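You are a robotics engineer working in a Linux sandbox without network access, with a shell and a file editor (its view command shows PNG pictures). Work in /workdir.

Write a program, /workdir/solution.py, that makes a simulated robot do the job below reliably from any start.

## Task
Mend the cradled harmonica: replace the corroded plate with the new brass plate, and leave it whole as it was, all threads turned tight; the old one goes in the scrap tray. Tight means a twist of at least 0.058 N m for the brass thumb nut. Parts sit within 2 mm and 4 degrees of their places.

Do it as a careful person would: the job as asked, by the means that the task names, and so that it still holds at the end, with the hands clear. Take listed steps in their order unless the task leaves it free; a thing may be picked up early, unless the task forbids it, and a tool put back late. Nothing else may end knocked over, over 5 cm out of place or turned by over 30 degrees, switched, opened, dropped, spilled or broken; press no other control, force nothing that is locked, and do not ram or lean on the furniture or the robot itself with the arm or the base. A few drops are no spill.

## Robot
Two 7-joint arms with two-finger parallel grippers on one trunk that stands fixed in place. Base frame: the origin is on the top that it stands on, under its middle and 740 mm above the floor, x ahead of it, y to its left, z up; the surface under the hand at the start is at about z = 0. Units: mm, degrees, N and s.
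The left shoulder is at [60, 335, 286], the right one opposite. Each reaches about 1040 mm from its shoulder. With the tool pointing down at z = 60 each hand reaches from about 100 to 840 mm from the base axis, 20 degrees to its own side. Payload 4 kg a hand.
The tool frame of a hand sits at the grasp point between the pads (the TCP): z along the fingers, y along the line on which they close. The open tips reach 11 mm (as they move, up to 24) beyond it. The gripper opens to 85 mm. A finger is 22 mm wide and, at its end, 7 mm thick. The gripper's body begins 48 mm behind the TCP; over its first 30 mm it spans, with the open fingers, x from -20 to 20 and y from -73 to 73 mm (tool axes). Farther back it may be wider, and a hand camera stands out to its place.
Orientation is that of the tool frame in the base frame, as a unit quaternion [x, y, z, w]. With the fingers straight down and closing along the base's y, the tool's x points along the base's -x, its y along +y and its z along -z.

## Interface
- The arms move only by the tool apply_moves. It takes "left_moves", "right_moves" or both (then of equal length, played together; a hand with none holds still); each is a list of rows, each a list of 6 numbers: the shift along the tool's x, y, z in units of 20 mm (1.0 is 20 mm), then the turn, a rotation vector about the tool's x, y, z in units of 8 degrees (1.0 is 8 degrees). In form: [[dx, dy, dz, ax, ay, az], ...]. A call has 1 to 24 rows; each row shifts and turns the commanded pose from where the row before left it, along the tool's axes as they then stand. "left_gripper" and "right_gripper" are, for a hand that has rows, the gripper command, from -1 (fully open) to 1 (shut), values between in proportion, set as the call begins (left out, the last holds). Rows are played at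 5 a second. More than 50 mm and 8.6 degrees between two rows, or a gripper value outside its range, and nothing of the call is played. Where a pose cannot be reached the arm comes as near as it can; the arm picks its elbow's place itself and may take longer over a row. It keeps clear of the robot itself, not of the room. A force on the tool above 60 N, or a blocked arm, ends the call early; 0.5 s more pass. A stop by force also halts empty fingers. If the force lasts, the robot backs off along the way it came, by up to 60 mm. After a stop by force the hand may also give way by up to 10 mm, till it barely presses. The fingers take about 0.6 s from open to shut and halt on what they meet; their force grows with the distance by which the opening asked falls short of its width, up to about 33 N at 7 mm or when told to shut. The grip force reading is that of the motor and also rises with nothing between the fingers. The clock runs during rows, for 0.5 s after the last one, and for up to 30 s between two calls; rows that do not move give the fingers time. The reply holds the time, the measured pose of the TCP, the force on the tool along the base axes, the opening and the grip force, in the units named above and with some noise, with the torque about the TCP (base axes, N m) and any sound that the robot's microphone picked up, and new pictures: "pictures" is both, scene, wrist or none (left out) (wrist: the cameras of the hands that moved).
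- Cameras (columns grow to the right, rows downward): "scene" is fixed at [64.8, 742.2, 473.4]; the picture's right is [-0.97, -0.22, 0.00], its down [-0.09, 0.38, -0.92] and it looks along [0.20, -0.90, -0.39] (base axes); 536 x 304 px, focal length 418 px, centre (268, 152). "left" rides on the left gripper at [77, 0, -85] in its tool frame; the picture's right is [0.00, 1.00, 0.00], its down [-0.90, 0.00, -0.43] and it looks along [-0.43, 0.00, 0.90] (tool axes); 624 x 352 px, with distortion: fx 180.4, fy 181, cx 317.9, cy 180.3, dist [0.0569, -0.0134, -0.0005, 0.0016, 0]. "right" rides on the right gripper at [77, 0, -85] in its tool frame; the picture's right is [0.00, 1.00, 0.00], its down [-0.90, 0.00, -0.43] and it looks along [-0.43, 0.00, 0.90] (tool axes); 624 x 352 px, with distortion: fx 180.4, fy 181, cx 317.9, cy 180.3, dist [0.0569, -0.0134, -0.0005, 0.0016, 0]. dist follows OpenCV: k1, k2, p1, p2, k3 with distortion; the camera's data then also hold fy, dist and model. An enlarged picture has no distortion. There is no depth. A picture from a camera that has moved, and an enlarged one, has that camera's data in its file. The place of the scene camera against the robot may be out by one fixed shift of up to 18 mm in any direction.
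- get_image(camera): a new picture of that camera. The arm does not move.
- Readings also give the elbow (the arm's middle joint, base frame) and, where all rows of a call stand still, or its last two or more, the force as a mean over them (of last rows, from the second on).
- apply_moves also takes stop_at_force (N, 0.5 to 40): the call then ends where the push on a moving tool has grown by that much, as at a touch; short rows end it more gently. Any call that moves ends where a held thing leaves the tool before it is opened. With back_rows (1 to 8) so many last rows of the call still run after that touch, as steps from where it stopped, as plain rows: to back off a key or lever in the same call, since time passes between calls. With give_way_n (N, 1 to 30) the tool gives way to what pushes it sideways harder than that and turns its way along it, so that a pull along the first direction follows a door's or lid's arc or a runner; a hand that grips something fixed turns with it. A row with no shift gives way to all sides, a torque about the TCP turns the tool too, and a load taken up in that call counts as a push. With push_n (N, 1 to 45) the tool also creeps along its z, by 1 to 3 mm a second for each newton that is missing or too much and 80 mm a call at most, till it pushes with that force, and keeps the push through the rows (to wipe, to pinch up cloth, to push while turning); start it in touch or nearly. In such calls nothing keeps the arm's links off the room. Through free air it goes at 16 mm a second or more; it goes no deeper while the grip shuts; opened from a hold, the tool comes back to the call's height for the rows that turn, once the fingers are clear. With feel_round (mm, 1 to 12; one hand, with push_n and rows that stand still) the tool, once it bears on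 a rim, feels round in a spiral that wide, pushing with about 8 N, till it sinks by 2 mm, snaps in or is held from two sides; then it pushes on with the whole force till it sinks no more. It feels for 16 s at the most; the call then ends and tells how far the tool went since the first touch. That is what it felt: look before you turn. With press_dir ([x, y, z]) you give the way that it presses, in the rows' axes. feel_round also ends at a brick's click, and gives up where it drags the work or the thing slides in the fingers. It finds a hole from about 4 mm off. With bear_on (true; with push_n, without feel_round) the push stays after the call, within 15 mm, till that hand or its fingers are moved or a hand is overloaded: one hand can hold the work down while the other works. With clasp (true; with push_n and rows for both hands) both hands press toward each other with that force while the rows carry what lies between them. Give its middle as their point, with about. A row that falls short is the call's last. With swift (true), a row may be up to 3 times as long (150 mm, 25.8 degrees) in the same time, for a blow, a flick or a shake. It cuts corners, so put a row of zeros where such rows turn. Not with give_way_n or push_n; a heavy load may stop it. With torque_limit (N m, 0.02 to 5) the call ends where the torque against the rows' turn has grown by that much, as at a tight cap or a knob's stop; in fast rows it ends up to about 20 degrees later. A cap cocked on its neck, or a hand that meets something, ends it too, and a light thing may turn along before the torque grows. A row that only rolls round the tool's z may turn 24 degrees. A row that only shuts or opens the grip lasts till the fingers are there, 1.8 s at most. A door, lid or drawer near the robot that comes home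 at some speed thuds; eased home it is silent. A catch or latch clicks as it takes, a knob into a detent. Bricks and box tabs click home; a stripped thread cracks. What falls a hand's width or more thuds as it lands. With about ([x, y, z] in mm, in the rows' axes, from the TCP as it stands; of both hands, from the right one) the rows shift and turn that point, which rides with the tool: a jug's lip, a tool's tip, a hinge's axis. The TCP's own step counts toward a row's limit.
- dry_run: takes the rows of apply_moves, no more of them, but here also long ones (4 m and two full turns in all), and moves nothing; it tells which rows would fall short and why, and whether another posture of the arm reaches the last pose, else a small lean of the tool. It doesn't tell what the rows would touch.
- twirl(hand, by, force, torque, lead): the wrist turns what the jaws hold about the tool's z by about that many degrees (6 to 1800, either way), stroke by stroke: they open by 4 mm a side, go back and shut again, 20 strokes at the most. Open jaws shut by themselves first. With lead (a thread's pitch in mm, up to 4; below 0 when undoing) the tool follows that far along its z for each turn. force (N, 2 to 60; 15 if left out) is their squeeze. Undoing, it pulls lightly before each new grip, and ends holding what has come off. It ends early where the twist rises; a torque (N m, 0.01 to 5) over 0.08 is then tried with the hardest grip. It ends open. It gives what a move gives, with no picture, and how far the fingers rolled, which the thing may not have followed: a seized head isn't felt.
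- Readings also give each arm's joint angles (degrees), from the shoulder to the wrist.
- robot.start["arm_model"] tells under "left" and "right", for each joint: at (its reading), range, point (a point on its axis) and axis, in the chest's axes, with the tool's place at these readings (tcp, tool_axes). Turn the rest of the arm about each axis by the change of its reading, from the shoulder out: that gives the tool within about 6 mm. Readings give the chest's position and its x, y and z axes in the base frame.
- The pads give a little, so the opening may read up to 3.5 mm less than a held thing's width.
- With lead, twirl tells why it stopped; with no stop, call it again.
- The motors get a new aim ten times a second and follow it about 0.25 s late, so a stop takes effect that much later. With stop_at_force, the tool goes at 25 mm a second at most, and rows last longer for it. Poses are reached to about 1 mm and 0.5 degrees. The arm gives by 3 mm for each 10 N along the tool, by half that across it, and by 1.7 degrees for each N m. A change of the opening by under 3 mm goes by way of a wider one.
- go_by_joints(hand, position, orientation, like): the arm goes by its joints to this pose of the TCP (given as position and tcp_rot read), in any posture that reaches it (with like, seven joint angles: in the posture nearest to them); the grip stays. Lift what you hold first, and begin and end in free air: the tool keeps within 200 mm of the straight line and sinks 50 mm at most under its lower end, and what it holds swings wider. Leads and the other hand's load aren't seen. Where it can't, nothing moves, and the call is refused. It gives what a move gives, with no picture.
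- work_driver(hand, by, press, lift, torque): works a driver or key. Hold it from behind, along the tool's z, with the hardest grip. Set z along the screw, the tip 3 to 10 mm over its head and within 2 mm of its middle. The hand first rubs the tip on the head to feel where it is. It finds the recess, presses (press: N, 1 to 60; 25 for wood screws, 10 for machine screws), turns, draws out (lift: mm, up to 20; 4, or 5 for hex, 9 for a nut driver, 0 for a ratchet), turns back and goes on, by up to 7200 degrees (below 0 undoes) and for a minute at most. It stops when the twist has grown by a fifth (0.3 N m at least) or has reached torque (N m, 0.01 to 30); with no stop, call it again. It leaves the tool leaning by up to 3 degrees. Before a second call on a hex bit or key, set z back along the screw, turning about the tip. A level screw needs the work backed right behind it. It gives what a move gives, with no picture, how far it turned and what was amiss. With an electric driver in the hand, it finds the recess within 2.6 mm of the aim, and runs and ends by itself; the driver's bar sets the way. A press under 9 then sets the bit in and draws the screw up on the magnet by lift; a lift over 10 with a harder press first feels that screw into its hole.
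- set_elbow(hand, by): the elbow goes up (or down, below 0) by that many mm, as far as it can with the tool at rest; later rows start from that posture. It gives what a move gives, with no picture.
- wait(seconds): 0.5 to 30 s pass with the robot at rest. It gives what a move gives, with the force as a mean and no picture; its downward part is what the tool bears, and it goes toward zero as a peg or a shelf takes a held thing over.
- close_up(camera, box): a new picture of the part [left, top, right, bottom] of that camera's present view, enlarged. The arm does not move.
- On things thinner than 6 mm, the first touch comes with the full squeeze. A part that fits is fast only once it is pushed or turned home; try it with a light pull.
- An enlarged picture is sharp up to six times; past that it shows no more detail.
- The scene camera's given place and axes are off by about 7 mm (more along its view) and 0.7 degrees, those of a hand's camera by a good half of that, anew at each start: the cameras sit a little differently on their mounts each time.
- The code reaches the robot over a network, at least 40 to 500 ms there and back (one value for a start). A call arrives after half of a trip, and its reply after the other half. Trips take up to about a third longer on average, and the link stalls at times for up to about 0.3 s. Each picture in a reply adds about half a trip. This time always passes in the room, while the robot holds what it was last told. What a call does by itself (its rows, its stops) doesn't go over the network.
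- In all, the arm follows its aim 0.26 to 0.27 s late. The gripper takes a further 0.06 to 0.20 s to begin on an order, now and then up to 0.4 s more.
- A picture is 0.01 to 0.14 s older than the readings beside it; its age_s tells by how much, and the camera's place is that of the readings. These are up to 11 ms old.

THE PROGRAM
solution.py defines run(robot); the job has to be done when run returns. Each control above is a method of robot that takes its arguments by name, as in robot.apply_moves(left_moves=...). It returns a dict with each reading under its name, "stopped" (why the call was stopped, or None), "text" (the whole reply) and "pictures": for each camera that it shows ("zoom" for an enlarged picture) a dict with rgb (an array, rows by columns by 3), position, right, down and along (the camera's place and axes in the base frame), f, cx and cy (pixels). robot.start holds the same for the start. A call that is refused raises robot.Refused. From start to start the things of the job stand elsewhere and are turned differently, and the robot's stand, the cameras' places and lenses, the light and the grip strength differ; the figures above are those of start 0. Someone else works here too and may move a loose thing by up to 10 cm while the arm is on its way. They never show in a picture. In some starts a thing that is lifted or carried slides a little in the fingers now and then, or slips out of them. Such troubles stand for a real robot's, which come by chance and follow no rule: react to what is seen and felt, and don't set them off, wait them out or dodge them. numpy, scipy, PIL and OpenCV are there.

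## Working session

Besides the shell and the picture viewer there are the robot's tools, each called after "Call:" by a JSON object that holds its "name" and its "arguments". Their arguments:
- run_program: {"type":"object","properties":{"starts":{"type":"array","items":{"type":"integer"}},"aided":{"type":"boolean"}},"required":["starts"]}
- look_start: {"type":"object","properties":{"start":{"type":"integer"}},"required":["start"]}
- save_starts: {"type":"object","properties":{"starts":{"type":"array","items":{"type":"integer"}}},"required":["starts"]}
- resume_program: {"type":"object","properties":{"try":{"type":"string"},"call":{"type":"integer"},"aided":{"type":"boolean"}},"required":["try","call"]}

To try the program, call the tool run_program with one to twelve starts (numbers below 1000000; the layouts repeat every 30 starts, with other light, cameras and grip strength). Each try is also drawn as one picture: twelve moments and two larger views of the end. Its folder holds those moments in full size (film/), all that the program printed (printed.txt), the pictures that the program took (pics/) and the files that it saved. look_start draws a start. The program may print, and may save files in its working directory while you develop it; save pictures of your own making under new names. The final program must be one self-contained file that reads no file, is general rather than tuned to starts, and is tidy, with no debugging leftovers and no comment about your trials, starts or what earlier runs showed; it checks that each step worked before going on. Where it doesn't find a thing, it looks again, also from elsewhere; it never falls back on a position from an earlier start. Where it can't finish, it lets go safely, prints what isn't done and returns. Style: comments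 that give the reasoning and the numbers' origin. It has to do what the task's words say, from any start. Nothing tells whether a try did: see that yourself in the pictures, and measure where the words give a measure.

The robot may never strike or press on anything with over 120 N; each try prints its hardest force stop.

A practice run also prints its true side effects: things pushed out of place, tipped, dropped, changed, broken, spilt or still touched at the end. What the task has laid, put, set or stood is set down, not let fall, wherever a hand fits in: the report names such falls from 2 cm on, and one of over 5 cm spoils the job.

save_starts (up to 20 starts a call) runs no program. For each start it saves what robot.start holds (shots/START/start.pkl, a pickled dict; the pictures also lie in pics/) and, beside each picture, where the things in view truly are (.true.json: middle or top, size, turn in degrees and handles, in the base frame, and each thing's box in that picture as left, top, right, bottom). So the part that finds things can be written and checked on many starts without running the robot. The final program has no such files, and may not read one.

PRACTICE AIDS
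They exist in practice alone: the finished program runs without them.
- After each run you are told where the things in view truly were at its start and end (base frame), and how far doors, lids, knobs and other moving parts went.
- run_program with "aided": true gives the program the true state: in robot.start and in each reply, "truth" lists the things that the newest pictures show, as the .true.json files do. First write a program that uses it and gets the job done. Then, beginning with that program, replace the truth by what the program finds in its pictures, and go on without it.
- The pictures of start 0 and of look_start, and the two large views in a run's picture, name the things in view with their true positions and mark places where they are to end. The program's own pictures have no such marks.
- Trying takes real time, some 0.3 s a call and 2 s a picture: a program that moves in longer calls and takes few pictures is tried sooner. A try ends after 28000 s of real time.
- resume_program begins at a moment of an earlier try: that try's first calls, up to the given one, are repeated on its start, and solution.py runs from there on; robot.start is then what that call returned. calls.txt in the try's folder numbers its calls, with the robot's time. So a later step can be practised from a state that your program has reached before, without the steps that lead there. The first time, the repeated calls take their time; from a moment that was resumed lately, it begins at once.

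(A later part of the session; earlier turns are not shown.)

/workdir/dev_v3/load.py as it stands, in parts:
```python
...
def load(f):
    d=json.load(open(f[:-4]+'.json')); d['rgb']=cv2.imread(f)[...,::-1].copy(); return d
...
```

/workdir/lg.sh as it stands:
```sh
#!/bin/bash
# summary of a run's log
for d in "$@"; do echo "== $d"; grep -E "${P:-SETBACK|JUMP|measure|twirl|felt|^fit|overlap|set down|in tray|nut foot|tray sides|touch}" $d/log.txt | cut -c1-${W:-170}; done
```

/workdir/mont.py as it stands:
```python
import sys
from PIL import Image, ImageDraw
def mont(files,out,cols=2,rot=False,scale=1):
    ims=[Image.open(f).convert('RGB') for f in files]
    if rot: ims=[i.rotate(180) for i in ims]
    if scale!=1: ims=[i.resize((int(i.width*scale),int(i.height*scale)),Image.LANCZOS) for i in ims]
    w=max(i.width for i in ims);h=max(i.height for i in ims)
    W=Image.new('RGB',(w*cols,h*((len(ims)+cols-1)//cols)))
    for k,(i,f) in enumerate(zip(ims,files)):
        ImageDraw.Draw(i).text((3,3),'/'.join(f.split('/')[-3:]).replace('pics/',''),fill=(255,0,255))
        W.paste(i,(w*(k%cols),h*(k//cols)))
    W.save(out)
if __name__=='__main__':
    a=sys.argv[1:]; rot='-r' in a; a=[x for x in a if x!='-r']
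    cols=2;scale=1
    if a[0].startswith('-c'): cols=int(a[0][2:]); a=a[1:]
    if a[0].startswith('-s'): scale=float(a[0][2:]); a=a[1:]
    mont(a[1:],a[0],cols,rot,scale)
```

```bash
cd /workdir && sed -n 1,330p dev/c_job.py
```

```text
# ---------------------------------------------------------------- the job

NUT_TIPS = 48.2
SWING = 157.5
TRAY_RIMS = (20, 23, 26, 29)
TWIST = 0.11
STOOLS = {SILVER: COVER, OLD: COMB, BRASS: COMB}


class Job:
    def __init__(self, robot):
        self.robot = robot
        self.hand = Hand(robot)
        self.studs = None
        self.tray = None
        self.spots = {}
        self.places = {}
        self.hold = None

    @property
    def middle(self):
        return self.studs.mean(0)

    @property
    def heading(self):
        return heading_of(self.studs[0] - self.studs[1])

    # ------------------------------------------------------------ looking

    def hover(self, target, earlier=None):
        """Brings the camera as straight over the target as it goes, but 65 mm or more from an earlier view."""
        hand, options = self.hand, []
        for heading, ahead, aside in product((90, 135, 180), (-20, 0, 35, 70), range(-140, 141, 35)):
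            eye = target + along(heading) * ahead + along(heading + 90) * aside
            point = at_height(eye - along(heading) * CAMERA[0], HOVER)
            if earlier is None or apart(eye, earlier.eye) > 65:
                cost = np.hypot(1.2 * ahead, aside) + abs(heading - hand.heading) / 9 + apart(point, self.middle) / 20
                options.append((cost, point, heading))
        for _, point, heading in sorted(options, key=lambda option: option[0]):
            if in_reach(point, heading):
                return hand.travel(point, heading)
        raise Trouble("the hand can't get to where it has to look")

    def overlook(self, near):
        """Yields at one high viewpoint after another round the place."""
        for heading, shift in ((180, (0, 0)), (90, (0, 0)), (180, (-50, -130)), (180, (-50, 130))):
            point = at_height(near - along(heading) * 35, 235) + [*shift, 0]
            while not in_reach(point, heading):
                point += 0.1 * (np.array([280, 30, 235]) - point)
            self.hand.travel(point, heading)
            yield

    def pinpoint(self, find, guess):
        """A hole's place in space, from two viewpoints, or None; also the first picture."""
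        self.hover(guess)
        first = self.hand.look_at(guess, 28)
        a = find(first, [guess] + [first.slide(guess, z) for z in range(4, 60, 9)], 15)
        if a is None:
            return None, first
        self.hover(a, first)
        second = self.hand.look_at(a, 28)
        b = find(second, [first.slide(a, z) for z in a[2] + np.arange(-16, 17, 4)], 2.5)
        return None if b is None else crossing(first, a, second, b), first

    def measure(self, part, guess):
        """The place of the part, from its two holes and its red dot, or None if it isn't near the guess."""
        holes, dots, shift = [], [], 0
        for near, outward in zip(holes_of(part, guess)[::-1], (guess.heading + 180, guess.heading)):
            hole, view = self.pinpoint(partial(find_hole, part), near + shift)
            if hole is None:
                return None
            holes.insert(0, hole)
            dots.insert(0, redness(view, hole, outward))
            shift = along(outward) * (along(outward) @ (hole - near))
        if dots[1] > dots[0] + 0.25:
            holes.reverse()
        axis = holes[0] - holes[1]
        span = np.linalg.norm(axis)
        place = Place(np.mean(holes, 0) - [0, 0, part.face], heading_of(axis), np.degrees(np.arcsin(axis[2] / span)))
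        log("measure", part.name, place.centre, place.heading, place.pitch, "span", span, "dots", np.array(dots))  #dbg
        # All parts have the same holes, so those of the harmonica and of the other parts are ruled out.
        faces = [there.centre + [0, 0, other.face] for other, there in self.places.items() if other != part]
        taken = any(apart(face, place.centre) < 4 and abs(face[2] - place.centre[2] - part.face) < 1 for face in faces)
        seated = apart(place.centre, self.middle) < 2 and place.centre[2] < part.seat + 2
        return None if abs(span - 2 * HALF_SPAN) > 1.5 or taken or seated else place

    def measure_nut(self, nut, guess):
        top, _ = self.pinpoint(partial(find_ring, NUT_RINGS), guess.centre + [0, 0, nut.top])
        log("nut top", top)  #dbg
        if top is None or apart(top, self.other_nut(nut)) < 6:
            return None
        return guess._replace(centre=top - [0, 0, nut.top])

    def other_nut(self, nut):
        end = 1 - NUTS.index(nut)
        return self.places[NUTS[end]].centre if NUTS[end] in self.places else self.studs[end]

    def guesses(self, part):
        """Yields where the part may be: first where it was left, then what looks like it from high up."""
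        last = self.places[part]
        yield last
        for _ in self.overlook(last.centre):
            if part in NUTS:
                near = at_height(last.centre, BOARD + part.top)
                found = find_nuts(self.hand.look_at(near, 140), near, 140, 4)
                found = [last._replace(centre=top - [0, 0, part.top]) for top in found
                         if apart(top, self.other_nut(part)) > 10]
            else:
                fits = find_boxes(self.hand.look(), last.centre, 170, (12, 28, 44), (LENGTH, part.width), part.colour, 6)
                known = [self.middle] + [there.centre for other, there in self.places.items() if other != part]
                fits.sort(key=lambda fit: 0.4 * (min(apart(fit[1].centre, k) for k in known) < 8) - fit[0])
                found = [Place(box.centre, toward(box.heading, last.heading)) for _, box in fits]
            yield from found[:3]

    def locate(self, part):
        """Finds the part; tells whether it lies level and as high as it was left."""
        last = self.places[part]
        for guess in self.guesses(part):
            place = (self.measure_nut if part in NUTS else self.measure)(part, guess)
            if place:
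                # The height that it was left at is known better than two pictures can tell it.
                level = abs(place.centre[2] - last.centre[2]) < 2 and abs(place.pitch) < 1.2
                self.places[part] = Place(at_height(place.centre, last.centre[2]), place.heading) if level else place
                return level
        raise Trouble(f"the {part.name} isn't to be seen")

    def locate_tray(self):
        """Finds the tray; returns the picture."""
        for _ in self.overlook(self.tray.centre):
            view = self.hand.look()
            (score, tray), = find_boxes(view, self.tray.centre, 250, TRAY_RIMS, TRAY, "red", 1)
            if score > 0.6:
                self.tray = tray
                return view
        raise Trouble("the scrap tray isn't to be seen")

    def sight_stud(self, end, z=HOVER, reach=6.0):
        """Measures a stud, or the nut on it. From 94 mm back the camera sees past the end of a held part."""
        bare = NUTS[end] in self.places
        guess, heading = at_height(self.studs[end], STUD_TIP if bare else NUT_SEAT + NUT_HEIGHT + 1), self.heading
        self.hand.travel(at_height(guess - along(heading) * 94, z), heading)
        view = self.hand.look_at(guess, 25)
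        middle = find_ring(STUD_RINGS if bare else NUT_RINGS, view, [guess], reach)
        if middle is None:
            raise Lost("the harmonica isn't where it was")
        self.studs[end] = at_height(middle, STUD_TIP)
        return view

    def measure_studs(self, z=HOVER, reach=6.0):
        """Measures both studs; returns the pictures."""
        views = [self.sight_stud(end, z, reach) for end in (1, 0)][::-1]
        log("studs", self.studs.ravel(), apart(*self.studs))  #dbg
        if abs(apart(*self.studs) - 2 * HALF_SPAN) > 1.5:
            raise Lost("the studs aren't to be made out")
        return views

    def find_harmonica(self, near, reach, heading, confirm):
        """Tries what looks like the harmonica's topmost part from high up, till a closer look confirms it."""
        top = next((part for part in (COVER, SILVER, COMB, OLD, BRASS) if part not in self.places), COVER)
        for _ in self.overlook(near):
            for _, box in find_boxes(self.hand.look(), near, reach, (30, 43), (LENGTH + 3, top.width + 3), top.colour, 3):
                self.studs = at_height(box.centre, STUD_TIP) + np.outer([1, -1], along(toward(box.heading, heading))) * HALF_SPAN
                with suppress(Lost):
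                    return confirm()
        raise Trouble("the harmonica isn't to be seen")

    def feel(self, point, highest, lowest):
        """The height of what lies under the nearly shut fingertips, or None if it is lower than that."""
        hand, tips = self.hand, tip_reach(4)
        hand.travel(at_height(point, HOVER), self.heading, width=4)
        hand.move(at_height(point, highest + 4 + tips), step=15)
        touched = hand.sink(lowest + tips)
        height = hand.p[2] - tips
        hand.rise(HOVER)
        log("felt", touched, height)  #dbg
        return height if touched else None

    # ------------------------------------------------------------ getting ready

    def clear_left_arm(self):
        start = self.robot.start
        here, to_tool = np.array(start["left_position"]), Rot.from_quat(start["left_tcp_rot"]).inv()
        rows = []
        for shift in (np.array([0, 0, max(340 - here[2], 1)]), at_height([290, 570] - here[:2], 0)):
            n = int(np.linalg.norm(shift) / 40) + 1
            rows += [[*map(float, to_tool.apply(shift) / (20 * n)), 0.0, 0.0, 0.0]] * n
        self.robot.apply_moves(left_moves=rows)

    def survey(self):
        """Finds the harmonica, and the rough places of the brass plate and the tray."""
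        area = np.array([255.0, 30.0, 0.0])
        self.hand.rise(310, step=25)
        self.find_harmonica(area, 330, 90, self.calibrate)
        next(self.overlook(area))
        view = self.hand.look()
        (_, brass), = find_boxes(view, area, 330, [RAIL + BRASS.top], (LENGTH, BRASS.width), BRASS.colour, 1)
        (_, self.tray), = find_boxes(view, area, 330, TRAY_RIMS, TRAY, "red", 1)
        self.places[BRASS] = Place(at_height(brass.centre, RAIL), brass.heading)

    def calibrate(self):
        """Fits the error of the camera's mount to eight sightings of one nut, then measures both."""
        hand, top = self.hand, NUT_SEAT + NUT_HEIGHT
        hand.mount = np.zeros(6)
        hand.travel(at_height(self.middle + [73, 0, 0], 150), 180, width=36)
        (_, box), = find_boxes(hand.look(), self.middle, 25, [44], (166, 32), "metal", 1)
        self.studs = at_height(box.centre, STUD_TIP) + np.outer([1, -1], along(box.heading)) * HALF_SPAN
        end = int(self.middle[1] > 70)
        guess = at_height(self.studs[end], top)
        poses = [(180, (73, 0, 100)), (180, (73, 0, 40)), (180, (-10, 0, 45)), (90, (80, 55, 40)),
                 (90, (80, -55, 40)), (90, (-60, 0, 40)), (10, (30, 0, 40)), (90, (73, 0, 40))]
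        sightings = []

        def misfit(x):
            errors = [x[:6] / [4, 4, 5, 0.4, 0.4, 0.4]]
            for view, pixel in sightings:
                view.remount(x[:6])
                miss = view.pixels(at_height(x[6:], top)) - pixel
                errors.append(miss / view.lens * np.linalg.norm(view.eye - guess) / 0.1)
            return np.concatenate(errors)

        for tried, (heading, offset) in enumerate(poses):
            hand.travel(guess - facing(heading).apply(offset), heading, width=60)
            view = hand.look_at(guess, 25)
            hole = find_ring(NUT_RINGS, view, [guess], 18)
            if hole is not None:
                sightings.append((view, view.pixels(hole)))
                fit = least_squares(misfit, np.r_[hand.mount, hole[:2]], loss="soft_l1", f_scale=3)
                hand.mount, guess = fit.x[:6], at_height(fit.x[6:], top)
            elif tried - len(sightings) >= 2:
                raise Lost("there is no nut on it")
        log("mount", hand.mount, "nut", guess, "misfit", np.abs(fit.fun[6:]).max() * 0.1)  #dbg
        self.studs += at_height(guess - self.studs[end], 0)
        hand.grip(36)
        dots = [redness(view, at_height(stud, COVER.seat + COVER.top), self.heading + turn)
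                for view, stud, turn in zip(self.measure_studs(reach=16), self.studs, (0, 180))]
        log("dots", dots)  #dbg
        if dots[1] > dots[0] + 0.25:
            self.studs = self.studs[::-1].copy()

    def plan_spots(self):
        """Picks bare places on the board for what is still on the harmonica, the long parts first."""
        next(self.overlook(self.middle + [30, 0, 0]))
        room = FreeRoom(self.hand.look_at(at_height(self.middle + [45, 0, 0], BOARD), 170), self.middle)
        for part, near in zip((COMB, COVER, *NUTS), (self.middle, self.middle, *self.studs)):
            if part not in self.places:
                sizes = [(30, 50)] if part in NUTS else [(LENGTH + 8, 36), (30, 62)]
                self.spots[part] = room.claim(near, self.heading, sizes)

    def touch_board(self):
        """The readings of height are off by up to 2 mm, which is more than a plate is thick."""
        self.plan_spots()
        height = self.feel(self.spots[COMB].centre, BOARD + 4, BOARD - 4)
        if height is None or height > BOARD + 3:
            raise Trouble("the board isn't at the height that it should be")
        self.hand.z_error += height - BOARD
        self.hand.read(self.hand.reply)
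        self.hand.anchor()

    # ------------------------------------------------------------ taking up and putting down

    def close_on(self, part, place, lean):
        """Squeezes with about 25 N and notes how the part lies in the hand."""
        hand = self.hand
        hand.grip(part.width - (5 if part in NUTS else 7))
        hand.play(STILL * 2)
        shift = frame(place).inv().apply(hand.p - place.centre)
        log("grasp", part.name, hand.width, "shift", shift, "lean", lean)  #dbg
        if abs(hand.width - part.width) > (1.5 if abs(lean) > 20 else 1.0):
            raise Trouble(f"the fingers missed the {part.name}")
        hand.held_width, self.hold = hand.width, Hold(shift * [1, 0, 1], lean)

    def comes_free(self, part, rise):
        """Draws the held part up. If it sticks or brings more than its own weight along, it is put back."""
        hand, start = self.hand, self.hand.p[2]
        free = hand.draw_up(start + rise)
        hand.play(STILL * 4)
        log("pull", part.name, free, hand.force[2])  #dbg
        if free and -hand.force[2] < (0.7 if part in NUTS else 1.5):
            return True
        hand.sink(start)
        return False

    def lift(self, part, place):
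        """Straight up till clear of the studs, then level at carrying height."""
        hand = self.hand
        point, heading, lean = pose_for(Place(at_height(place.centre, CARRY), place.heading), self.hold)
        on_studs = apart(place.centre, self.middle) < LENGTH and place.centre[2] > 24
        if not self.comes_free(part, max(on_studs * (STUD_TIP + 1 - place.centre[2]), 3)):
            raise Trouble(f"the {part.name} is caught")
        hand.rise(point[2], step=10)
        if place.pitch:
            hand.move(at_height(point, hand.p[2]), heading, lean)
        state(self)  #dbg

    def lift_off(self, part):
        """Takes the topmost part off the studs."""
        self.measure_studs()
        place = Place(at_height(self.middle, part.seat), self.heading)
        point = place.centre + [0, 0, part.tips + tip_reach(part.width)]
        self.hand.travel(point + [0, 0, 10], place.heading, width=part.width + 6)
        self.hand.settle(point, place.heading, high=0.5)
        self.close_on(part, place, 0.0)
        self.lift(part, place)

    def grips(self, part):
        """Yields (place, hold) for the grips within reach, the plainest first."""
        place, tips = self.places[part], tip_reach(part.width)
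        if part in NUTS:
            choices = [(place._replace(heading=heading), 0) for heading in (90, 180, 135, 45, 70)]
        else:
            choices = [(place, offset) for offset in (0, 35, -35, 60, -60, 80, -80)]
        upright, steep = [0, -6, 6, -12, 12, 20], [35, -30, 25, -25]
        kinds = [upright] if part not in STOOLS else [steep] if place.centre[2] < BOARD + 2.5 else [upright, steep]
        for (place, offset), leans in product(choices, kinds):
            for lean in leans:
                sin, cos = np.sin(np.radians(lean)), np.cos(np.radians(lean))
                corner = np.clip(0.3 * lean, -8, 8) * (part not in NUTS)
                hold = Hold(np.array([offset - tips * sin + corner * cos, 0, tips * cos + 11 * abs(sin)]), lean)
                if all(in_reach(*pose_for(at._replace(centre=at_height(at.centre, z)), hold))
                       for at in (place, self.parking(part)) for z in (at.centre[2], CARRY)):
                    yield place, hold, offset == 0 == lean
                    break

    def pick_up(self, part):
        """Takes a loose part wherever the fingers get down beside it; tells whether the grip is a plain one."""
        hand, blocked = self.hand, 0
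        for attempt in range(18):
            before = self.places[part].centre
```

```bash
cd /workdir && sed -n 330,640p dev/c_job.py; cat dev/z_dbg.py dev/x4.py
```

```text
            before = self.places[part].centre
            level = self.locate(part)
            blocked *= apart(before, self.places[part].centre) < 5
            grip = next(islice(self.grips(part), blocked, None), None)
            if grip is None:
                break
            place, hold, plain = grip
            # A plate that has to be taken anew goes on its stool, which the laden hand can't look for.
            stool = self.places.get(STOOLS.get(part))
            if stool and blocked < 2 and not (plain and level) and apart(stool.centre, place.centre) > 12:
                self.locate(STOOLS[part])
            down, heading, lean = pose_for(place, hold)
            hand.travel(at_height(down, max(HOVER, down[2] + 30)), heading, lean, part.width + 6)
            above = down + [0, 0, part.top + 4]
            if not hand.lower(above):
                hand.settle(above, heading, lean, across=0.7, high=2.5)
                hand.sink(down[2] + part.tips)
            overlap = down[2] + part.top - hand.p[2]
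            log("overlap", hold.shift[0], lean, overlap)  #dbg
            if overlap > (1.1 if abs(hold.lean) > 20 else 0.6 * (part.top - part.tips)):
                self.close_on(part, place, hold.lean)
                self.lift(part, place)
                return plain and level
            hand.rise(HOVER)
            blocked += 1
        raise Trouble(f"the fingers don't get down beside the {part.name}")

    def set_down(self, part, place, clearance=8.0, force=2.5):
        """Carries what is held there, sinks till it rests and lets go."""
        hand = self.hand
        point, heading, lean = pose_for(place, self.hold)
        hand.travel(at_height(point, max(hand.p[2], point[2] + clearance)), heading, lean)
        hand.lower(point + [0, 0, clearance])
        hand.sink(point[2] - place.centre[2] - 3, force)
        log("set down", part.name, hand.p[2] - point[2])  #dbg
        self.places[part] = place
        hand.grip(hand.width + 4.5)
        self.hold = None
        hand.move(hand.p + [0, 0, 10], step=5)

    def parking(self, part):
        """Where a part waits. A plate goes on a thicker part, so that the fingertips get below it."""
        if part not in STOOLS:
            return self.spots[part]
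        under = self.places[STOOLS[part]]
        return under._replace(centre=under.centre + [0, 0, STOOLS[part].top])

    def park(self, part):
        if part in self.places:
            self.pick_up(part)
        else:
            if part not in STOOLS:
                self.plan_spots()
            self.lift_off(part)
        self.set_down(part, self.parking(part))

    def take(self, part):
        """Gets the part into the upright hand, by its middle; after any other grip it takes it anew."""
        for _ in range(3):
            if self.pick_up(part):
                return
            self.set_down(part, self.parking(part))
        raise Trouble(f"the {part.name} can't be got straight into the hand")

    # ------------------------------------------------------------ the plates, the comb and the cover

    def in_tray(self):
        """The plate's place on the tray's floor, tilted if the hand gets there in no other way."""
        for pitch in (0, -4, 4, -8, 8, -12, 12, -16, 16, -22, 22):
            place = Place(self.tray.centre - [0, 0, 16], toward(self.tray.heading, self.hand.heading), pitch)
            if all(in_reach(*pose_for(place._replace(centre=place.centre + [0, 0, up]), self.hold)) for up in (0, 55)):
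                return place
        raise Trouble("the scrap tray is out of reach")

    def lies_in_tray(self, part, view):
        """Whether the plate shows in the tray with its corners inside the rim (194 by 64 mm)."""
        (score, box), = find_boxes(view, self.tray.centre, 30, [self.tray.centre[2] - 14], (LENGTH, part.width), part.colour, 1)
        corners = box.centre + frame(box).apply([[x * LENGTH / 2, y * part.width / 2, 0] for x, y in product((-1, 1), (-1, 1))])
        inside = np.abs(frame(self.tray).inv().apply(corners - self.tray.centre))[:, :2]
        log("in tray", score, inside.max(0))  #dbg
        return score > 0.5 and (inside < [97, 32]).all()

    def scrap(self, part):
        """Lays the old plate in the tray, unless it lies there."""
        hand, view = self.hand, self.locate_tray()
        if part not in self.places:
            self.lift_off(part)
        elif self.lies_in_tray(part, view):
            return
        else:
            self.take(part)
        goal = self.in_tray()
        dip = LENGTH / 2 * abs(np.sin(np.radians(goal.pitch)))
        hand.travel(*pose_for(goal._replace(centre=at_height(goal.centre, CARRY + dip)), self.hold))
        if not tray_is_at(hand.look(), self.tray):
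            raise Trouble("the scrap tray isn't where it was")
        self.set_down(part, goal, 20 + dip, 5 if goal.pitch else 2.5)
        # Open fingers nearly fill the tray's width and could take it along.
        hand.grip(20)
        if not self.lies_in_tray(part, self.locate_tray()):
            raise Trouble(f"the {part.name} isn't in the tray")

    def holes_in_hand(self, part):
        """The held part's holes in the tool's axes. Their distance shows whether it has tilted."""
        hand = self.hand
        guesses = [hand.p + hand.turn.apply([x, 0, self.hold.shift[2] - part.face]) for x in (HALF_SPAN, -HALF_SPAN)]
        holes = [find_hole(part, hand.look_at(guess), [guess], 8) for guess in guesses]
        if holes[0] is None or holes[1] is None or abs(apart(*holes) - 2 * HALF_SPAN) > 2.8:
            raise Trouble(f"the {part.name} has slid in the fingers")
        log("in hand", hand.turn.inv().apply(np.array(holes) - hand.p).ravel(), "span", apart(*holes))  #dbg
        return hand.turn.inv().apply(np.array(holes) - hand.p)

    def install(self, part):
        """Lowers a part over the studs."""
        hand = self.hand
        if part not in self.places:
            return
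        self.measure_studs()
        self.take(part)
        depth = self.hold.shift[2]
        for attempt in range(4):
            before = self.studs[0].copy()
            self.sight_stud(0, CARRY + depth)
            if attempt or apart(before, self.studs[0]) > 0.7:
                self.measure_studs(CARRY + depth)
            near, far = self.holes_in_hand(part)
            heading = self.heading + np.degrees(np.arctan2(near[1] - far[1], 2 * HALF_SPAN))
            inside = near - (near - far) / np.linalg.norm(near - far) * HALF_SPAN
            point = at_height(self.middle - facing(heading).apply(inside), STUD_TIP + 3.5 + depth)
            hand.move(at_height(point, hand.p[2]), heading, step=8)
            hand.settle(point, heading, across=0.4, high=1.2, askew=0.3)
            hand.sink(part.seat + depth - 3)
            log("fit", part.name, hand.p[2] - depth - part.seat, (hand.p - point)[:2])  #dbg
            if hand.p[2] - depth < part.seat + 1.3:
                hand.grip(part.width + 8)
                self.hold = None
                del self.places[part]
                state(self)  #dbg
                return
            if not self.comes_free(part, CARRY + depth - hand.p[2]):
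                break
        raise Trouble(f"the {part.name} doesn't go over the studs")

    # ------------------------------------------------------------ the nuts

    def regrip(self, nut, heading, squeeze=9):
        """Lets go, rolls back to the heading and takes hold again round the stud's axis."""
        hand = self.hand
        hand.held_width = None
        if abs(hand.heading - heading) > 5:
            hand.roll(hand.heading - heading, 21)
        hand.settle(at_height(self.studs[NUTS.index(nut)], NUT_TIPS + tip_reach(14)), heading, askew=1.5)
        hand.grip(squeeze)
        if not 11.5 < hand.width < 15.5:
            raise Trouble(f"the fingers missed the {nut.name}")

    def reach_for(self, nut, heading):
        """Brings the open fingers over a nut that sits on its stud."""
        end = NUTS.index(nut)
        self.sight_stud(end)
        self.hand.travel(at_height(self.studs[end], HOVER), heading, width=22)

    def unscrew(self, nut):
        hand = self.hand
        if nut in self.places:
            return self.park(nut)
        self.plan_spots()
        self.reach_for(nut, 90 - SWING)
        for stroke in range(12):
            self.regrip(nut, 90 - SWING, 9 if stroke else 0)
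            hand.roll(-2 * SWING)
            if stroke < 6:
                continue
            hand.held_width, self.hold = hand.width, Hold(np.array([0, 0, hand.p[2] - NUT_FREE]), 0.0)
            if self.comes_free(nut, 2.5):
                hand.draw_up(CARRY + self.hold.shift[2])
                return self.set_down(nut, self.parking(nut))
            self.hold = None
        raise Trouble(f"the {nut.name} doesn't come off")

    def start_nut(self, nut):
        """Sets the held nut on its stud and gives it the first turn, pressing lightly."""
        hand, end, depth, heading = self.hand, NUTS.index(nut), self.hold.shift[2], 90 + SWING
        for _ in range(4):
            self.sight_stud(end, CARRY + depth)
            guess = hand.p + hand.turn.apply([0, 0, depth - nut.top])
            hole = find_ring(NUT_RINGS[:1], hand.look_at(guess), [guess], 6)
            if hole is None or apart(hole, guess) > 2.5:
                raise Trouble(f"the {nut.name} has slid in the fingers")
            inside = hand.turn.inv().apply(hole - hand.p)
            point = at_height(self.studs[end] - facing(heading).apply(inside), STUD_TIP + 3 + depth)
            hand.travel(at_height(point, hand.p[2]), heading)
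            hand.settle(point, heading, across=0.35, high=1.2)
            hand.sink(NUT_FREE + depth - 6)
            log("nut foot", hand.p[2] - depth, (hand.p - point)[:2], "inside", inside)  #dbg
            hand.roll(2 * SWING, push_n=2, about=inside.tolist())
            if not self.comes_free(nut, 2.5):
                self.hold = None
                del self.places[nut]
                return
            hand.draw_up(CARRY + depth)
        raise Trouble(f"the {nut.name} doesn't go onto its stud")

    def screw_on(self, nut):
        hand = self.hand
        if nut in self.places:
            self.take(nut)
            self.start_nut(nut)
        else:
            self.reach_for(nut, 90 + SWING)
        for _ in range(9):
            self.regrip(nut, 90 + SWING)
            if hand.roll(2 * SWING, torque_limit=0.06):
                break
        state(self)  #dbg
        self.regrip(nut, 180)
        for _ in range(4):
            reply = hand.twirl(by=360, force=60, torque=TWIST)
            state(self)  #dbg
            if "twist" in (reply["stopped"] or "") and abs(reply["fingers rolled"]) < 25:
                break
        else:
            raise Trouble(f"the {nut.name} doesn't get tight")
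        hand.grip(24)
        top = self.feel(self.studs[NUTS.index(nut)], NUT_FREE + nut.top, nut.seat)
        if top is None or abs(top - nut.seat - nut.top) > 1.2:
            raise Trouble(f"the {nut.name} isn't down on the cover")

    # ------------------------------------------------------------ the whole

    def let_go(self, part):
        """Frees the hand: what it holds goes to its waiting place, or else is put down where it is."""
        hand = self.hand
        with suppress(Trouble):
            # What has tilted in the fingers hangs lower, so it is carried higher.
            if self.hold and hand.held_width and self.comes_free(part, 3):
                hand.draw_up(CARRY + 8 + self.hold.shift[2])
                self.set_down(part, self.parking(part))
        with suppress(Slipped):
            if self.hold and hand.held_width:
                hand.sink(self.hold.shift[2] - 3)
        if hand.p[2] < HOVER - 5 or self.hold:
            hand.grip(hand.width + 6)
            hand.rise(HOVER)

    def recover(self, part, trouble):
        """Gets the hand free after a setback and notes where things are to be looked for."""
        hand = self.hand
        self.let_go(part)
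        if self.hold:
            under = hand.p - frame(Place(hand.p, hand.heading)).apply(self.hold.shift)
            self.places[part], self.hold = Place(at_height(under, BOARD), heading_of(along(hand.heading))), None
            if self.fell_home(part):
                del self.places[part]
        if isinstance(trouble, Lost):
            self.find_harmonica(self.middle, 130, self.heading, partial(self.measure_studs, reach=16))

    def fell_home(self, part):
        """What slips out right over the studs may simply have slid back down them."""
        home = self.studs[NUTS.index(part)] if part in NUTS else self.middle
        if apart(self.places[part].centre, home) > 6:
            return False
        if part in NUTS:
            self.locate(part)
            return apart(self.places[part].centre, home) < 1.2 and self.places[part].centre[2] < STUD_TIP - 1
        top = self.feel(home, STUD_TIP + part.top, part.seat - 2)
        return top is not None and abs(top - part.seat - part.top) < 0.9

    def persist(self, step, part):
        for _ in range(6):
            try:
                step(part)
                return self.hand.rise(HOVER)
            except Trouble as trouble:
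                print(f"{part.name}: {trouble}")
                log("SETBACK", step.__name__, part.name, trouble)  #dbg
                state(self)  #dbg
                self.recover(part, trouble)
        raise Trouble(f"six tries with the {part.name} failed")

    def mend(self):
        steps = ([("unscrew", self.unscrew, nut) for nut in NUTS[::-1]]
                 + [("take off", self.park, part) for part in (COVER, SILVER, COMB)]
                 + [("scrap", self.scrap, OLD)]
                 + [("put on", self.install, part) for part in (BRASS, COMB, SILVER, COVER)]
                 + [("tighten", self.screw_on, nut) for nut in NUTS[::-1]]
                 + [("check on", self.scrap, OLD)])
        try:
            self.clear_left_arm()
            self.survey()
            self.touch_board()
            while steps:
                self.persist(*steps[0][1:])
                steps.pop(0)
            print("The harmonica is mended and the corroded plate is in the tray.")
        except (Trouble, self.robot.Refused) as trouble:
            print(f"Stopped: {trouble}. Not done:", ", ".join(f"{verb} the {part.name}" for verb, _, part in steps))
            with suppress(Trouble, self.robot.Refused):
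                self.let_go(steps[0][2])
                self.hand.rise(HOVER + 60)


def run(robot):
    robot = Logged(robot)  #dbg
    Job(robot).mend()


np.set_printoptions(precision=2, suppress=True, linewidth=200)
_LOG = open('log.txt', 'w', buffering=1)
_S = {'truth': {}, 'n': 0, 'pic': 0, 'last': {}, 'p': np.zeros(3)}
def log(*a):
    print(*[round(float(x), 3) if isinstance(x, (float, np.floating)) else x for x in a], file=_LOG)
def trace(h, rows, width, how):
    l = h.reply
    ex = [x[:160] for x in l['text'].split('\n') if x and not x.startswith(('left_', 'right_', 'clock', 'chest', 'left joints', 'right joints'))]
    log('  #%d t%.0f n%d' % (_S['n'], l['clock'], len(rows)), {k[:6]: (round(v, 2) if isinstance(v, float) else v) for k, v in how.items() if k != 'press_dir'} or '', 'p', h.p.round(1), 'h%.1f' % h.heading, 'F', h.force.round(1), 'T', l['right_torque'], 'w', h.width, 'g', l['right_grasp_force'], 'J', [int(v) for v in l['right_joint angles']], ex or '')
def _short(x):
    w = x['name'].split()
    return '%s %s y%d t%d z%s' % (w[0][:4] + w[-1][:1], [int(v) for v in x['centre']], x['yaw'], x['tilt'], [int(v) for v in x['foot_top_z']])
class Logged:
    def __init__(s, r): s.r = r; s.start = r.start; s.Refused = r.Refused
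    def __getattr__(s, k):
        f = getattr(s.r, k)
        def g(**a):
            rep = f(**a); _S['n'] += 1
            if rep.get('truth'):
                _S['truth'] = rep['truth']
                if 'right_position' in rep: _S['p'] = np.array(rep['right_position'])
                for x in rep['truth']:
                    if 'yaw' not in x or not any(n in x['name'] for n in ('plate', 'comb', 'cover', 'board', 'scrap tray')): continue
                    old = _S.setdefault('pos', {}).get(x['name']); _S['pos'][x['name']] = x['centre']
                    if old and apart(old, x['centre']) > 5 and apart(x['centre'], _S['p']) > 8 and x['centre'][2] < 50:
                        log('JUMP', x['name'], old, '->', _short(x), 'call', _S['n'], 'hand', _S['p'])
                nuts = [x for x in rep['truth'] if 'nut' in x['name']]
                for x in nuts:
                    seen = _S.setdefault('nuts', [])
                    if min([apart(x['centre'], q) for q in seen] + [99]) > 5 and apart(x['centre'], _S['p']) > 8 and len(seen) > 1:
                        log('JUMP nut', _short(x), 'call', _S['n'], 'hand', _S['p'])
                    seen.append(x['centre'])
            if k in ('get_image', 'close_up'): log('  #%d %s' % (_S['n'], k), a.get('box', ''))
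            return rep
        return g
def state(job):
    now = sorted(_short(x) for x in _S['truth'] if 'centre' in x and any(n in x['name'] for n in ('plate', 'comb', 'cover', 'nut', 'board', 'scrap tray')))
    log('TRUE', ' | '.join(x for x in now if x not in _S['last']))
    _S['last'] = set(now)

import json, os
def truth_of(job, key):
    job.hand.look()
    return [x for x in _S['truth'] if key in x['name'] and 'centre' in x]
KEY = {COVER: 'top cover', SILVER: 'silver', COMB: 'comb', OLD: 'corroded', BRASS: 'brass plate', NUTS[0]: 'nut', NUTS[1]: 'nut'}
def drop_at(job, part, point):
    """carry toward the point and open the fingers on the way"""
    hand = job.hand
    hand.move(at_height(point, hand.p[2]))
    hand.grip(hand.width + 9)
    hand.held_width = None
    hand.grip(part.width - 7)
    log('DROP', part.name, (point - job.middle)[:2], [_short(x) for x in truth_of(job, KEY[part])])
def run(robot):
    robot = Logged(robot)
    job = Job(robot)
    rng = np.random.default_rng(int(abs(robot.start['right_position'][0] * 10)))
    job.clear_left_arm(); job.survey(); job.touch_board()
    for nut in NUTS[::-1]:
        job.persist(job.unscrew, nut)
    try:
        for part in (COVER, SILVER, COMB):
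            for k in range(2):
                if part not in STOOLS: job.plan_spots()
                job.lift_off(part)
                way = job.parking(part).centre - job.middle
                d = rng.uniform(8, 45)
                drop_at(job, part, job.middle + way / np.linalg.norm(way[:2]) * d)
                job.recover(part, None)
                job.persist(job.park, part)
                job.persist(job.install, part)
                print(part.name, round(d), 'ok')
            job.persist(job.park, part)
    except Trouble as t:
        print('FAILED', part.name, round(d), t)
```

```bash
cd /workdir && for s in 30 32 34 39; do P="DROP|SETBACK|measure|overlap|grasp|pull|^fit|set down" W=190 ./lg.sh runs/029_start$s | head -60; cat runs/029_start$s/printed.txt | tail -12; done
```

```text
== runs/029_start30
  #41 t62 n4 {'push_n': 1.5} p [275.1  94.1  33.1] h89.7 F [-0.1  0.   2. ] T [-0.01, -0.03, 0.0] w 2.8 g 0.1 J [65, 42, 4, 100, -5, 36, 31] ['stopped in row 4 (right hand): the held thing l
pull right nut True -0.26
set down right nut 0.3
pull left nut True -0.1
set down left nut 0.2
grasp top cover 27.9 shift [ 0.42  0.32 24.3 ] lean 0.0
pull top cover True -0.07
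DROP top cover [24.26 10.69] ['topc [267, 107, 12] y-90 t180 z[9, 15]']
measure top cover [266.71 106.6   13.32] 90.319 0.28 span 146.248 dots [0.09 0.06]
overlap 0.0 0.28 5.345
grasp top cover 28.0 shift [-0.08 -0.39 23.88] lean 0
pull top cover True -0.29
set down top cover 4.419
measure top cover [324.3  143.36  12.99] 90.421 -0.028 span 146.007 dots [0.05 0.05]
overlap 0.0 -0.028 6.112
grasp top cover 27.9 shift [ 0.23 -0.2  23.11] lean 0
pull top cover True -0.33
set down top cover 3.387
measure top cover [323.06 144.59  13.15] 90.274 0.197 span 146.046 dots [0.05 0.04]
overlap 0.0 0.197 7.179
grasp top cover 28.1 shift [-0.11 -0.34 22.05] lean 0
pull top cover True -0.24
set down top cover 4.054
measure top cover [322.5  143.35  13.45] 89.839 -0.156 span 146.206 dots [0.06 0.05]
overlap 0.0 -0.156 5.472
grasp top cover 27.5 shift [ 0.48  0.3  23.95] lean 0
pull top cover True -0.28
set down top cover 4.445
SETBACK install top cover the top cover can't be got straight into the hand
measure top cover [324.37 143.57  14.08] 90.407 0.165 span 145.981 dots [0.06 0.05]
overlap 0.0 0.165 5.003
  #306 t568 n2 {'right_': 0.51} p [323.5 143.4  38.8] h90.5 F [-0.2  0.2  0.2] T [0.02, 0.0, 0.01] w 21.9 g 0.3 J [55, 48, -9, 85, 9, 46, 22] ['stopped in row 2 (right hand): the held thing 
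grasp top cover 21.9 shift [-0.09  0.87 24.72] lean 0
SETBACK install top cover the fingers missed the top cover
measure top cover [325.48 143.7   13.34] 89.704 -0.081 span 146.107 dots [0.05 0.05]
overlap 0.0 0.0 6.503
grasp top cover 27.8 shift [-0.6   0.78 22.92] lean 0
pull top cover True -0.32
fit top cover 4.478 [-0.28  0.03]
pull top cover True -0.25
fit top cover 4.278 [0.01 0.34]
pull top cover True -0.24
fit top cover 4.078 [0.12 0.3 ]
pull top cover True -0.29
fit top cover 4.278 [ 0.11 -0.13]
pull top cover True -0.41
SETBACK install top cover the top cover doesn't go over the studs
pull top cover True -0.29
set down top cover 4.878
measure top cover [324.86 143.35  13.21] 90.556 0.118 span 145.857 dots [0.05 0.05]
overlap 0.0 0.118 6.034
grasp top cover 28.1 shift [ 0.3  -0.04 23.29] lean 0
pull top cover True -0.32
set down top cover 4.109
measure top cover [322.51 143.05  13.66] 89.988 0.178 span 146.239 dots [0.05 0.05]
overlap 0.0 0.178 5.082
grasp top cover 21.0 shift [ 0.43 -0.69 25.54] lean 0
SETBACK install top cover the fingers missed the top cover
measure top cover [322.3  143.05  13.61] 89.937 0.18 span 145.988 dots [0.06 0.05]
top cover: the top cover can't be got straight into the hand
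top cover: the fingers missed the top cover
top cover: the top cover doesn't go over the studs
top cover: the fingers missed the top cover
top cover: the top cover doesn't go over the studs
top cover: the top cover can't be got straight into the hand
FAILED top cover 27 six tries with the top cover failed
== runs/029_start32
pull right nut True -0.08
set down right nut 0.4
pull left nut True -0.05
set down left nut 0.3
grasp top cover 28.2 shift [-0.44  0.12 24.3 ] lean 0.0
pull top cover True -0.23
DROP top cover [ 19.82 -20.24] ['topc [311, 27, 12] y-94 t180 z[9, 15]']
measure top cover [311.2   28.04  14.35] 86.304 -0.162 span 146.09 dots [0.13 0.1 ]
overlap 0.0 -0.162 1.771
measure top cover [310.74  28.26  13.19] 86.496 0.186 span 146.056 dots [0.07 0.08]
overlap 35.0 0.0 5.071
grasp top cover 21.5 shift [35.48  0.41 24.25] lean 0
SETBACK park top cover the fingers missed the top cover
measure top cover [312.28  27.62  12.94] 86.176 0.141 span 146.075 dots [0.07 0.07]
overlap 0.0 0.0 5.071
grasp top cover 21.2 shift [ 0.48  0.02 24.45] lean 0
SETBACK park top cover the fingers missed the top cover
measure top cover [314.48  27.56  12.96] 86.172 -0.148 span 146.055 dots [0.06 0.08]
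overlap 0.0 0.0 5.871
  #229 t450 n2 {'right_': 0.51} p [314.5  28.2  39.2] h86.1 F [-0.4  0.3  1.4] T [0.03, 0.02, -0.01] w 18.6 g 0.1 J [48, 40, -9, 107, 11, 34, 21] ['stopped in row 2 (right hand): the held th
grasp top cover 21.0 shift [ 0.63  0.12 24.95] lean 0
SETBACK park top cover the fingers missed the top cover
measure top cover [318.03  27.76  13.23] 85.996 -0.159 span 146.155 dots [0.07 0.08]
overlap 0.0 0.0 7.171
grasp top cover 27.9 shift [-0.09  0.42 22.25] lean 0
pull top cover True -0.01
set down top cover 5.646
measure top cover [373.   -61.77  13.08] 90.147 -0.028 span 146.107 dots [0.08 0.09]
overlap 0.0 -0.028 5.01
grasp top cover 27.5 shift [-0.55 -0.3  24.42] lean 0
pull top cover True -0.41
set down top cover 3.985
measure top cover [373.35 -61.62  13.4 ] 90.12 -0.234 span 145.733 dots [0.08 0.1 ]
overlap 0.0 -0.234 5.824
grasp top cover 27.9 shift [-0.38 -0.45 23.5 ] lean 0
pull top cover True -0.02
set down top cover 4.401
measure top cover [372.93 -62.26  13.12] 90.046 -0.446 span 145.941 dots [0.09 0.1 ]
overlap 0.0 -0.446 5.04
  #326 t608 n2 {'right_': 0.51} p [372.7 -61.7  39.8] h90.2 F [-0.8  0.2  1.7] T [0.0, -0.02, 0.01] w 20.9 g 0.1 J [30, 38, -14, 112, 18, 31, 32] ['stopped in row 2 (right hand): the held th
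grasp top cover 20.9 shift [ 0.55  0.13 26.69] lean 0
SETBACK install top cover the fingers missed the top cover
measure top cover [380.5  -61.38  12.76] 90.133 -0.056 span 145.821 dots [0.09 0.1 ]
overlap 0.0 0.0 6.34
grasp top cover 27.9 shift [ 0.38  0.5  23.08] lean 0
pull top cover True -0.17
fit top cover 3.315 [0.17 0.07]
pull top cover True -0.2
fit top cover 3.615 [0.34 0.04]
pull top cover True -0.44
fit top cover 3.415 [-0.06 -0.12]
pull top cover True -0.25
SETBACK install top cover a move was stopped (stopped in row 2 (right hand): the force on the tool changed by as much as was asked; the commanded pose now lies on the row's line, as far alon
pull top cover True -0.21
set down top cover 4.215
measure top cover [372.43 -61.28  12.82] 90.442 -0.127 span 146.041 dots [0.09 0.09]
overlap 0.0 -0.127 5.742
grasp top cover 28.2 shift [-0.27  0.03 23.58] lean 0
pull top cover True -0.38
top cover: the fingers missed the top cover
top cover: the fingers missed the top cover
top cover: the fingers missed the top cover
top cover: the fingers missed the top cover
top cover: a move was stopped (stopped in row 2 (right hand): the force on the tool changed by as much as was asked; the commanded pose now lies on the row's line, as far along as the tool got)
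top cover: the top cover can't be got straight into the hand
top cover: the top cover can't be got straight into the hand
top cover: the top cover can't be got straight into the hand
top cover: the top cover can't be got straight into the hand
FAILED top cover 28 six tries with the top cover failed
== runs/029_start34
pull right nut True 0.1
set down right nut -0.2
pull left nut True 0.1
set down left nut -0.1
grasp top cover 28.4 shift [-0.18 -0.42 24.4 ] lean 0.0
pull top cover True -0.31
DROP top cover [7.97 3.32] ['topc [243, 100, 21] y-90 t48 z[9, 34]']
measure top cover [217.62  94.87  38.93] 89.95 -0.219 span 145.791 dots [0.82 0.15]
measure top cover [217.61  94.85  38.91] 89.923 -0.15 span 145.886 dots [0.77 0.15]
measure top cover [217.77  94.96  38.48] 89.848 0.021 span 145.966 dots [0.81 0.13]
SETBACK park top cover the top cover isn't to be seen
measure top cover [217.69  94.96  38.16] 89.947 -0.092 span 146.202 dots [0.83 0.13]
SETBACK park top cover the top cover isn't to be seen
measure top cover [217.67  94.81  39.07] 89.956 -0.006 span 145.925 dots [0.81 0.14]
measure top cover [217.81  94.92  38.4 ] 89.747 -0.081 span 145.92 dots [0.89 0.13]
SETBACK park top cover the top cover isn't to be seen
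measure top cover [217.59  94.94  39.05] 89.958 -0.036 span 146.301 dots [0.82 0.14]
measure top cover [217.9   94.95  38.57] 89.966 -0.348 span 146.022 dots [0.78 0.15]
SETBACK park top cover the top cover isn't to be seen
measure top cover [217.82  94.98  38.43] 89.865 -0.198 span 146.248 dots [0.83 0.14]
SETBACK park top cover the top cover isn't to be seen
measure top cover [217.85  94.86  38.62] 89.804 0.059 span 145.769 dots [0.78 0.14]
SETBACK park top cover the top cover isn't to be seen
top cover: the top cover isn't to be seen
top cover: the top cover isn't to be seen
top cover: the top cover isn't to be seen
top cover: the top cover isn't to be seen
top cover: the top cover isn't to be seen
top cover: the top cover isn't to be seen
FAILED top cover 9 six tries with the top cover failed
== runs/029_start39
  #40 t77 n4 {'push_n': 1.5} p [274.6  94.4  33.1] h90.2 F [ 0.  -0.2  0.5] T [0.03, 0.0, 0.0] w 3.3 g 0.1 J [65, 42, 4, 100, -4, 37, 31] ['stopped in row 1 (right hand): the held thing left
pull right nut True -0.19
set down right nut 0.2
pull left nut True -0.28
set down left nut 0.0
grasp top cover 27.8 shift [ 0.66 -0.51 24.2 ] lean 0.0
pull top cover True -0.4
DROP top cover [34.48 15.45] ['topc [251, 109, 12] y-91 t0 z[9, 15]']
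measure top cover [250.01 109.89   9.07] 89.396 0.273 span 145.999 dots [0.88 0.22]
overlap 0.0 0.0 -25.175
measure top cover [250.04 109.75   9.08] 89.407 0.207 span 145.822 dots [0.88 0.18]
overlap 35.0 0.0 -24.975
measure top cover [249.98 109.86   9.19] 89.342 0.005 span 145.975 dots [0.87 0.17]
overlap -35.0 0.0 -24.975
measure top cover [250.   109.9    8.84] 89.295 -0.067 span 145.784 dots [0.86 0.17]
overlap 60.0 0.0 -24.975
measure top cover [250.03 109.71   8.72] 89.257 -0.222 span 146.103 dots [0.88 0.19]
overlap -60.0 0.0 -25.275
measure top cover [250.05 109.7    8.91] 89.372 -0.079 span 146.077 dots [0.88 0.17]
overlap 80.0 0.0 5.825
grasp top cover 21.1 shift [81.51 -0.25 25.7 ] lean 0
SETBACK park top cover the fingers missed the top cover
measure top cover [250.   109.77   8.64] 89.341 -0.219 span 145.765 dots [0.9 0.2]
overlap 0.0 0.0 -24.675
measure top cover [250.03 109.89   9.04] 89.468 0.323 span 146.181 dots [0.89 0.17]
overlap 35.0 0.0 -24.975
measure top cover [250.07 109.68   8.81] 89.325 0.142 span 145.888 dots [0.87 0.17]
overlap -35.0 0.0 -24.875
measure top cover [250.09 109.77   9.29] 89.278 -0.228 span 145.951 dots [0.87 0.19]
overlap 60.0 0.0 -24.975
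measure top cover [250.11 109.68   8.59] 89.342 0.009 span 145.973 dots [0.87 0.18]
overlap -60.0 0.0 -25.075
measure top cover [249.98 109.81   9.27] 89.387 0.004 span 145.848 dots [0.88 0.19]
overlap 80.0 0.0 5.625
grasp top cover 21.1 shift [80.8  -0.36 25.7 ] lean 0
SETBACK park top cover the fingers missed the top cover
measure top cover [249.83 109.79   8.72] 89.465 -0.155 span 146.063 dots [0.88 0.18]
overlap 0.0 0.0 -25.175
measure top cover [249.88 109.86   8.99] 89.377 -0.171 span 145.887 dots [0.88 0.19]
overlap 35.0 0.0 -24.775
measure top cover [249.69 109.74   9.35] 89.414 -0.199 span 145.786 dots [0.96 0.21]
overlap -35.0 0.0 -24.875
measure top cover [249.73 109.71   9.16] 89.453 -0.065 span 145.873 dots [0.88 0.18]
overlap 60.0 0.0 -25.175
measure top cover [249.98 109.82   8.62] 89.409 0.233 span 145.855 dots [0.9  0.17]
overlap -60.0 0.0 -24.975
measure top cover [249.69 109.79   9.25] 89.504 0.181 span 146.026 dots [0.89 0.18]
overlap 80.0 0.0 5.825
grasp top cover 20.9 shift [81.21 -0.01 25.5 ] lean 0
SETBACK park top cover the fingers missed the top cover
measure top cover [250.   109.63   8.68] 89.408 -0.153 span 145.772 dots [0.89 0.19]
overlap 0.0 0.0 -25.175
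measure top cover [249.82 109.77   9.12] 89.41 0.271 span 146.087 dots [0.88 0.2 ]
overlap 35.0 0.0 -24.975
measure top cover [249.95 109.65   8.59] 89.339 -0.041 span 146.168 dots [0.88 0.19]
overlap -35.0 0.0 -25.075
measure top cover [249.93 109.7    8.96] 89.414 -0.116 span 146.048 dots [0.89 0.2 ]
overlap 60.0 0.0 -24.875
measure top cover [249.87 109.78   9.2 ] 89.277 -0.347 span 145.928 dots [0.86 0.18]
top cover: the fingers missed the top cover
top cover: the fingers missed the top cover
top cover: the fingers missed the top cover
top cover: the fingers missed the top cover
top cover: the fingers missed the top cover
top cover: the fingers missed the top cover
FAILED top cover 38 six tries with the top cover failed
```

```bash
cd /workdir && ls runs/029_start34 runs/029_start34/film; ls runs/029_start34/pics | sed -n '40,100p' | tr '\n' ' '; python3 - <<'E'
import json
t=json.load(open('shots/0/pics/000_scene.true.json'))
print(type(t))
for x in (t if isinstance(t,list) else t.get('things',t)): print(x)
E
```

```text
runs/029_start34:
calls.txt
film
film.png
log.txt
pics
printed.txt
solution.py

runs/029_start34/film:
00_0s.png
01_35s.png
02_75s.png
03_122s.png
04_180s.png
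05_255s.png
06_355s.png
07_495s.png
08_685s.png
09_805s.png
10_946s.png
11_1063s.png
129_zoom.png 132_zoom.json 132_zoom.png 182_zoom.json 182_zoom.png 185_zoom.json 185_zoom.png 187_zoom.json 187_zoom.png 200_right.json 200_right.png 204_zoom.json 204_zoom.png 207_zoom.json 207_zoom.png 210_right.json 210_right.png 212_zoom.json 212_zoom.png 214_zoom.json 214_zoom.png 217_zoom.json 217_zoom.png 219_zoom.json 219_zoom.png 222_right.json 222_right.png 224_zoom.json 224_zoom.png 227_zoom.json 227_zoom.png 229_zoom.json 229_zoom.png 231_zoom.json 231_zoom.png 233_zoom.json 233_zoom.png 235_zoom.json 235_zoom.png 237_zoom.json 237_zoom.png 241_right.json 241_right.png 243_zoom.json 243_zoom.png 245_zoom.json 245_zoom.png 247_zoom.json 247_zoom.png 249_zoom.json 249_zoom.png 251_zoom.json 251_zoom.png 254_zoom.json 254_zoom.png 256_zoom.json 256_zoom.png 258_zoom.json 258_zoom.png 260_right.json 260_right.png <class 'dict'>
{'name': 'brass plate', 'centre': [212.0, -120.0, 18.0], 'size': [162.0, 30.0, 2.0], 'yaw': -90.0, 'tilt': 0, 'foot_top_z': [17.0, 19.0], 'box': [278, 170, 302, 203]}
{'name': 'wooden comb', 'centre': [217.0, 95.0, 33.0], 'size': [162.0, 28.0, 10.0], 'yaw': -90.0, 'tilt': 0, 'foot_top_z': [28.0, 38.0], 'box': [250, 208, 284, 258]}
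{'name': 'silver plate', 'centre': [217.0, 95.0, 39.0], 'size': [162.0, 30.0, 2.0], 'yaw': -90.0, 'tilt': 0, 'foot_top_z': [38.0, 40.0], 'box': [249, 206, 284, 253]}
{'name': 'top cover', 'centre': [217.0, 95.0, 43.0], 'size': [162.0, 28.0, 6.0], 'yaw': -90.0, 'tilt': 0, 'foot_top_z': [40.0, 46.0], 'box': [250, 203, 284, 252]}
{'name': 'brass thumb nut', 'centre': [217.0, 168.0, 47.0], 'size': [14.0, 14.0, 11.0], 'yaw': -90.0, 'tilt': 0, 'foot_top_z': [41.0, 52.0], 'box': [255, 240, 263, 250]}
{'name': 'brass thumb nut', 'centre': [217.0, 22.0, 47.0], 'size': [14.0, 14.0, 11.0], 'yaw': -90.0, 'tilt': 0, 'foot_top_z': [41.0, 52.0], 'box': [273, 199, 280, 207]}
{'name': 'corroded plate', 'centre': [217.0, 95.0, 28.0], 'size': [162.0, 30.0, 2.0], 'yaw': -90.0, 'tilt': 0, 'foot_top_z': [27.0, 28.0], 'box': [249, 211, 284, 259]}
{'name': 'harp scrap', 'top': [317.0, -115.0, 13.0], 'size': [194.0, 64.0], 'yaw': -90.0}
{'name': 'scrap tray', 'centre': [317.0, -115.0, 19.0], 'size': [200.0, 70.0, 20.0], 'yaw': -90.0, 'tilt': 0, 'foot_top_z': [9.0, 29.0], 'box': [220, 159, 270, 205]}
{'name': 'harmonica leaflet', 'centre': [505.0, 90.0, 133.0], 'size': [420.0, 193.0, 265.0], 'yaw': -97.0, 'tilt': 0, 'foot_top_z': [0.0, 265.0], 'box': [0, 71, 219, 303]}
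{'name': 'repair board', 'centre': [262.0, 95.0, 13.0], 'size': [640.0, 200.0, 25.0], 'yaw': -90.0, 'tilt': 0, 'foot_top_z': [0.0, 25.0], 'box': [144, 167, 317, 304]}
{'name': 'blue plug', 'centre': [459.0, -278.0, 6.0], 'size': [12.0, 12.0, 50.0], 'yaw': -90.0, 'tilt': 90, 'foot_top_z': [0.0, 12.0], 'box': [205, 151, 222, 156]}
{'name': 'blue patch lead', 'centre': [362.0, -301.0, 3.0], 'corners': [[303.0, -285.0, 2.0], [301.0, -318.0, 2.0], [436.0, -323.0, 6.0], [436.0, -278.0, 6.0]], 'top_z': 6.0, 'box': [222, 148, 273, 161]}
{'name': 'trackball ball', 'centre': [214.0, -299.0, 31.0], 'size': [55.0, 55.0, 55.0], 'yaw': 101.0, 'tilt': 0, 'foot_top_z': [4.0, 59.0], 'box': [292, 141, 312, 159]}
{'name': 'blue plug', 'centre': [459.0, -323.0, 6.0], 'size': [12.0, 12.0, 50.0], 'yaw': -90.0, 'tilt': 90, 'foot_top_z': [0.0, 12.0], 'box': [211, 145, 227, 150]}
{'name': 'small white dish', 'centre': [214.0, -299.0, 10.0], 'size': [66.0, 66.0, 20.0], 'yaw': -79.0, 'tilt': 0, 'foot_top_z': [0.0, 20.0], 'box': [289, 150, 314, 166]}
```

```bash
cd /workdir && python3 mont.py -c2 -s1.0 /tmp/m.png runs/029_start34/pics/185_zoom.png runs/029_start34/pics/200_right.png runs/029_start34/pics/210_right.png runs/029_start34/film/11_1063s.png
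```

```text
(no output)
```

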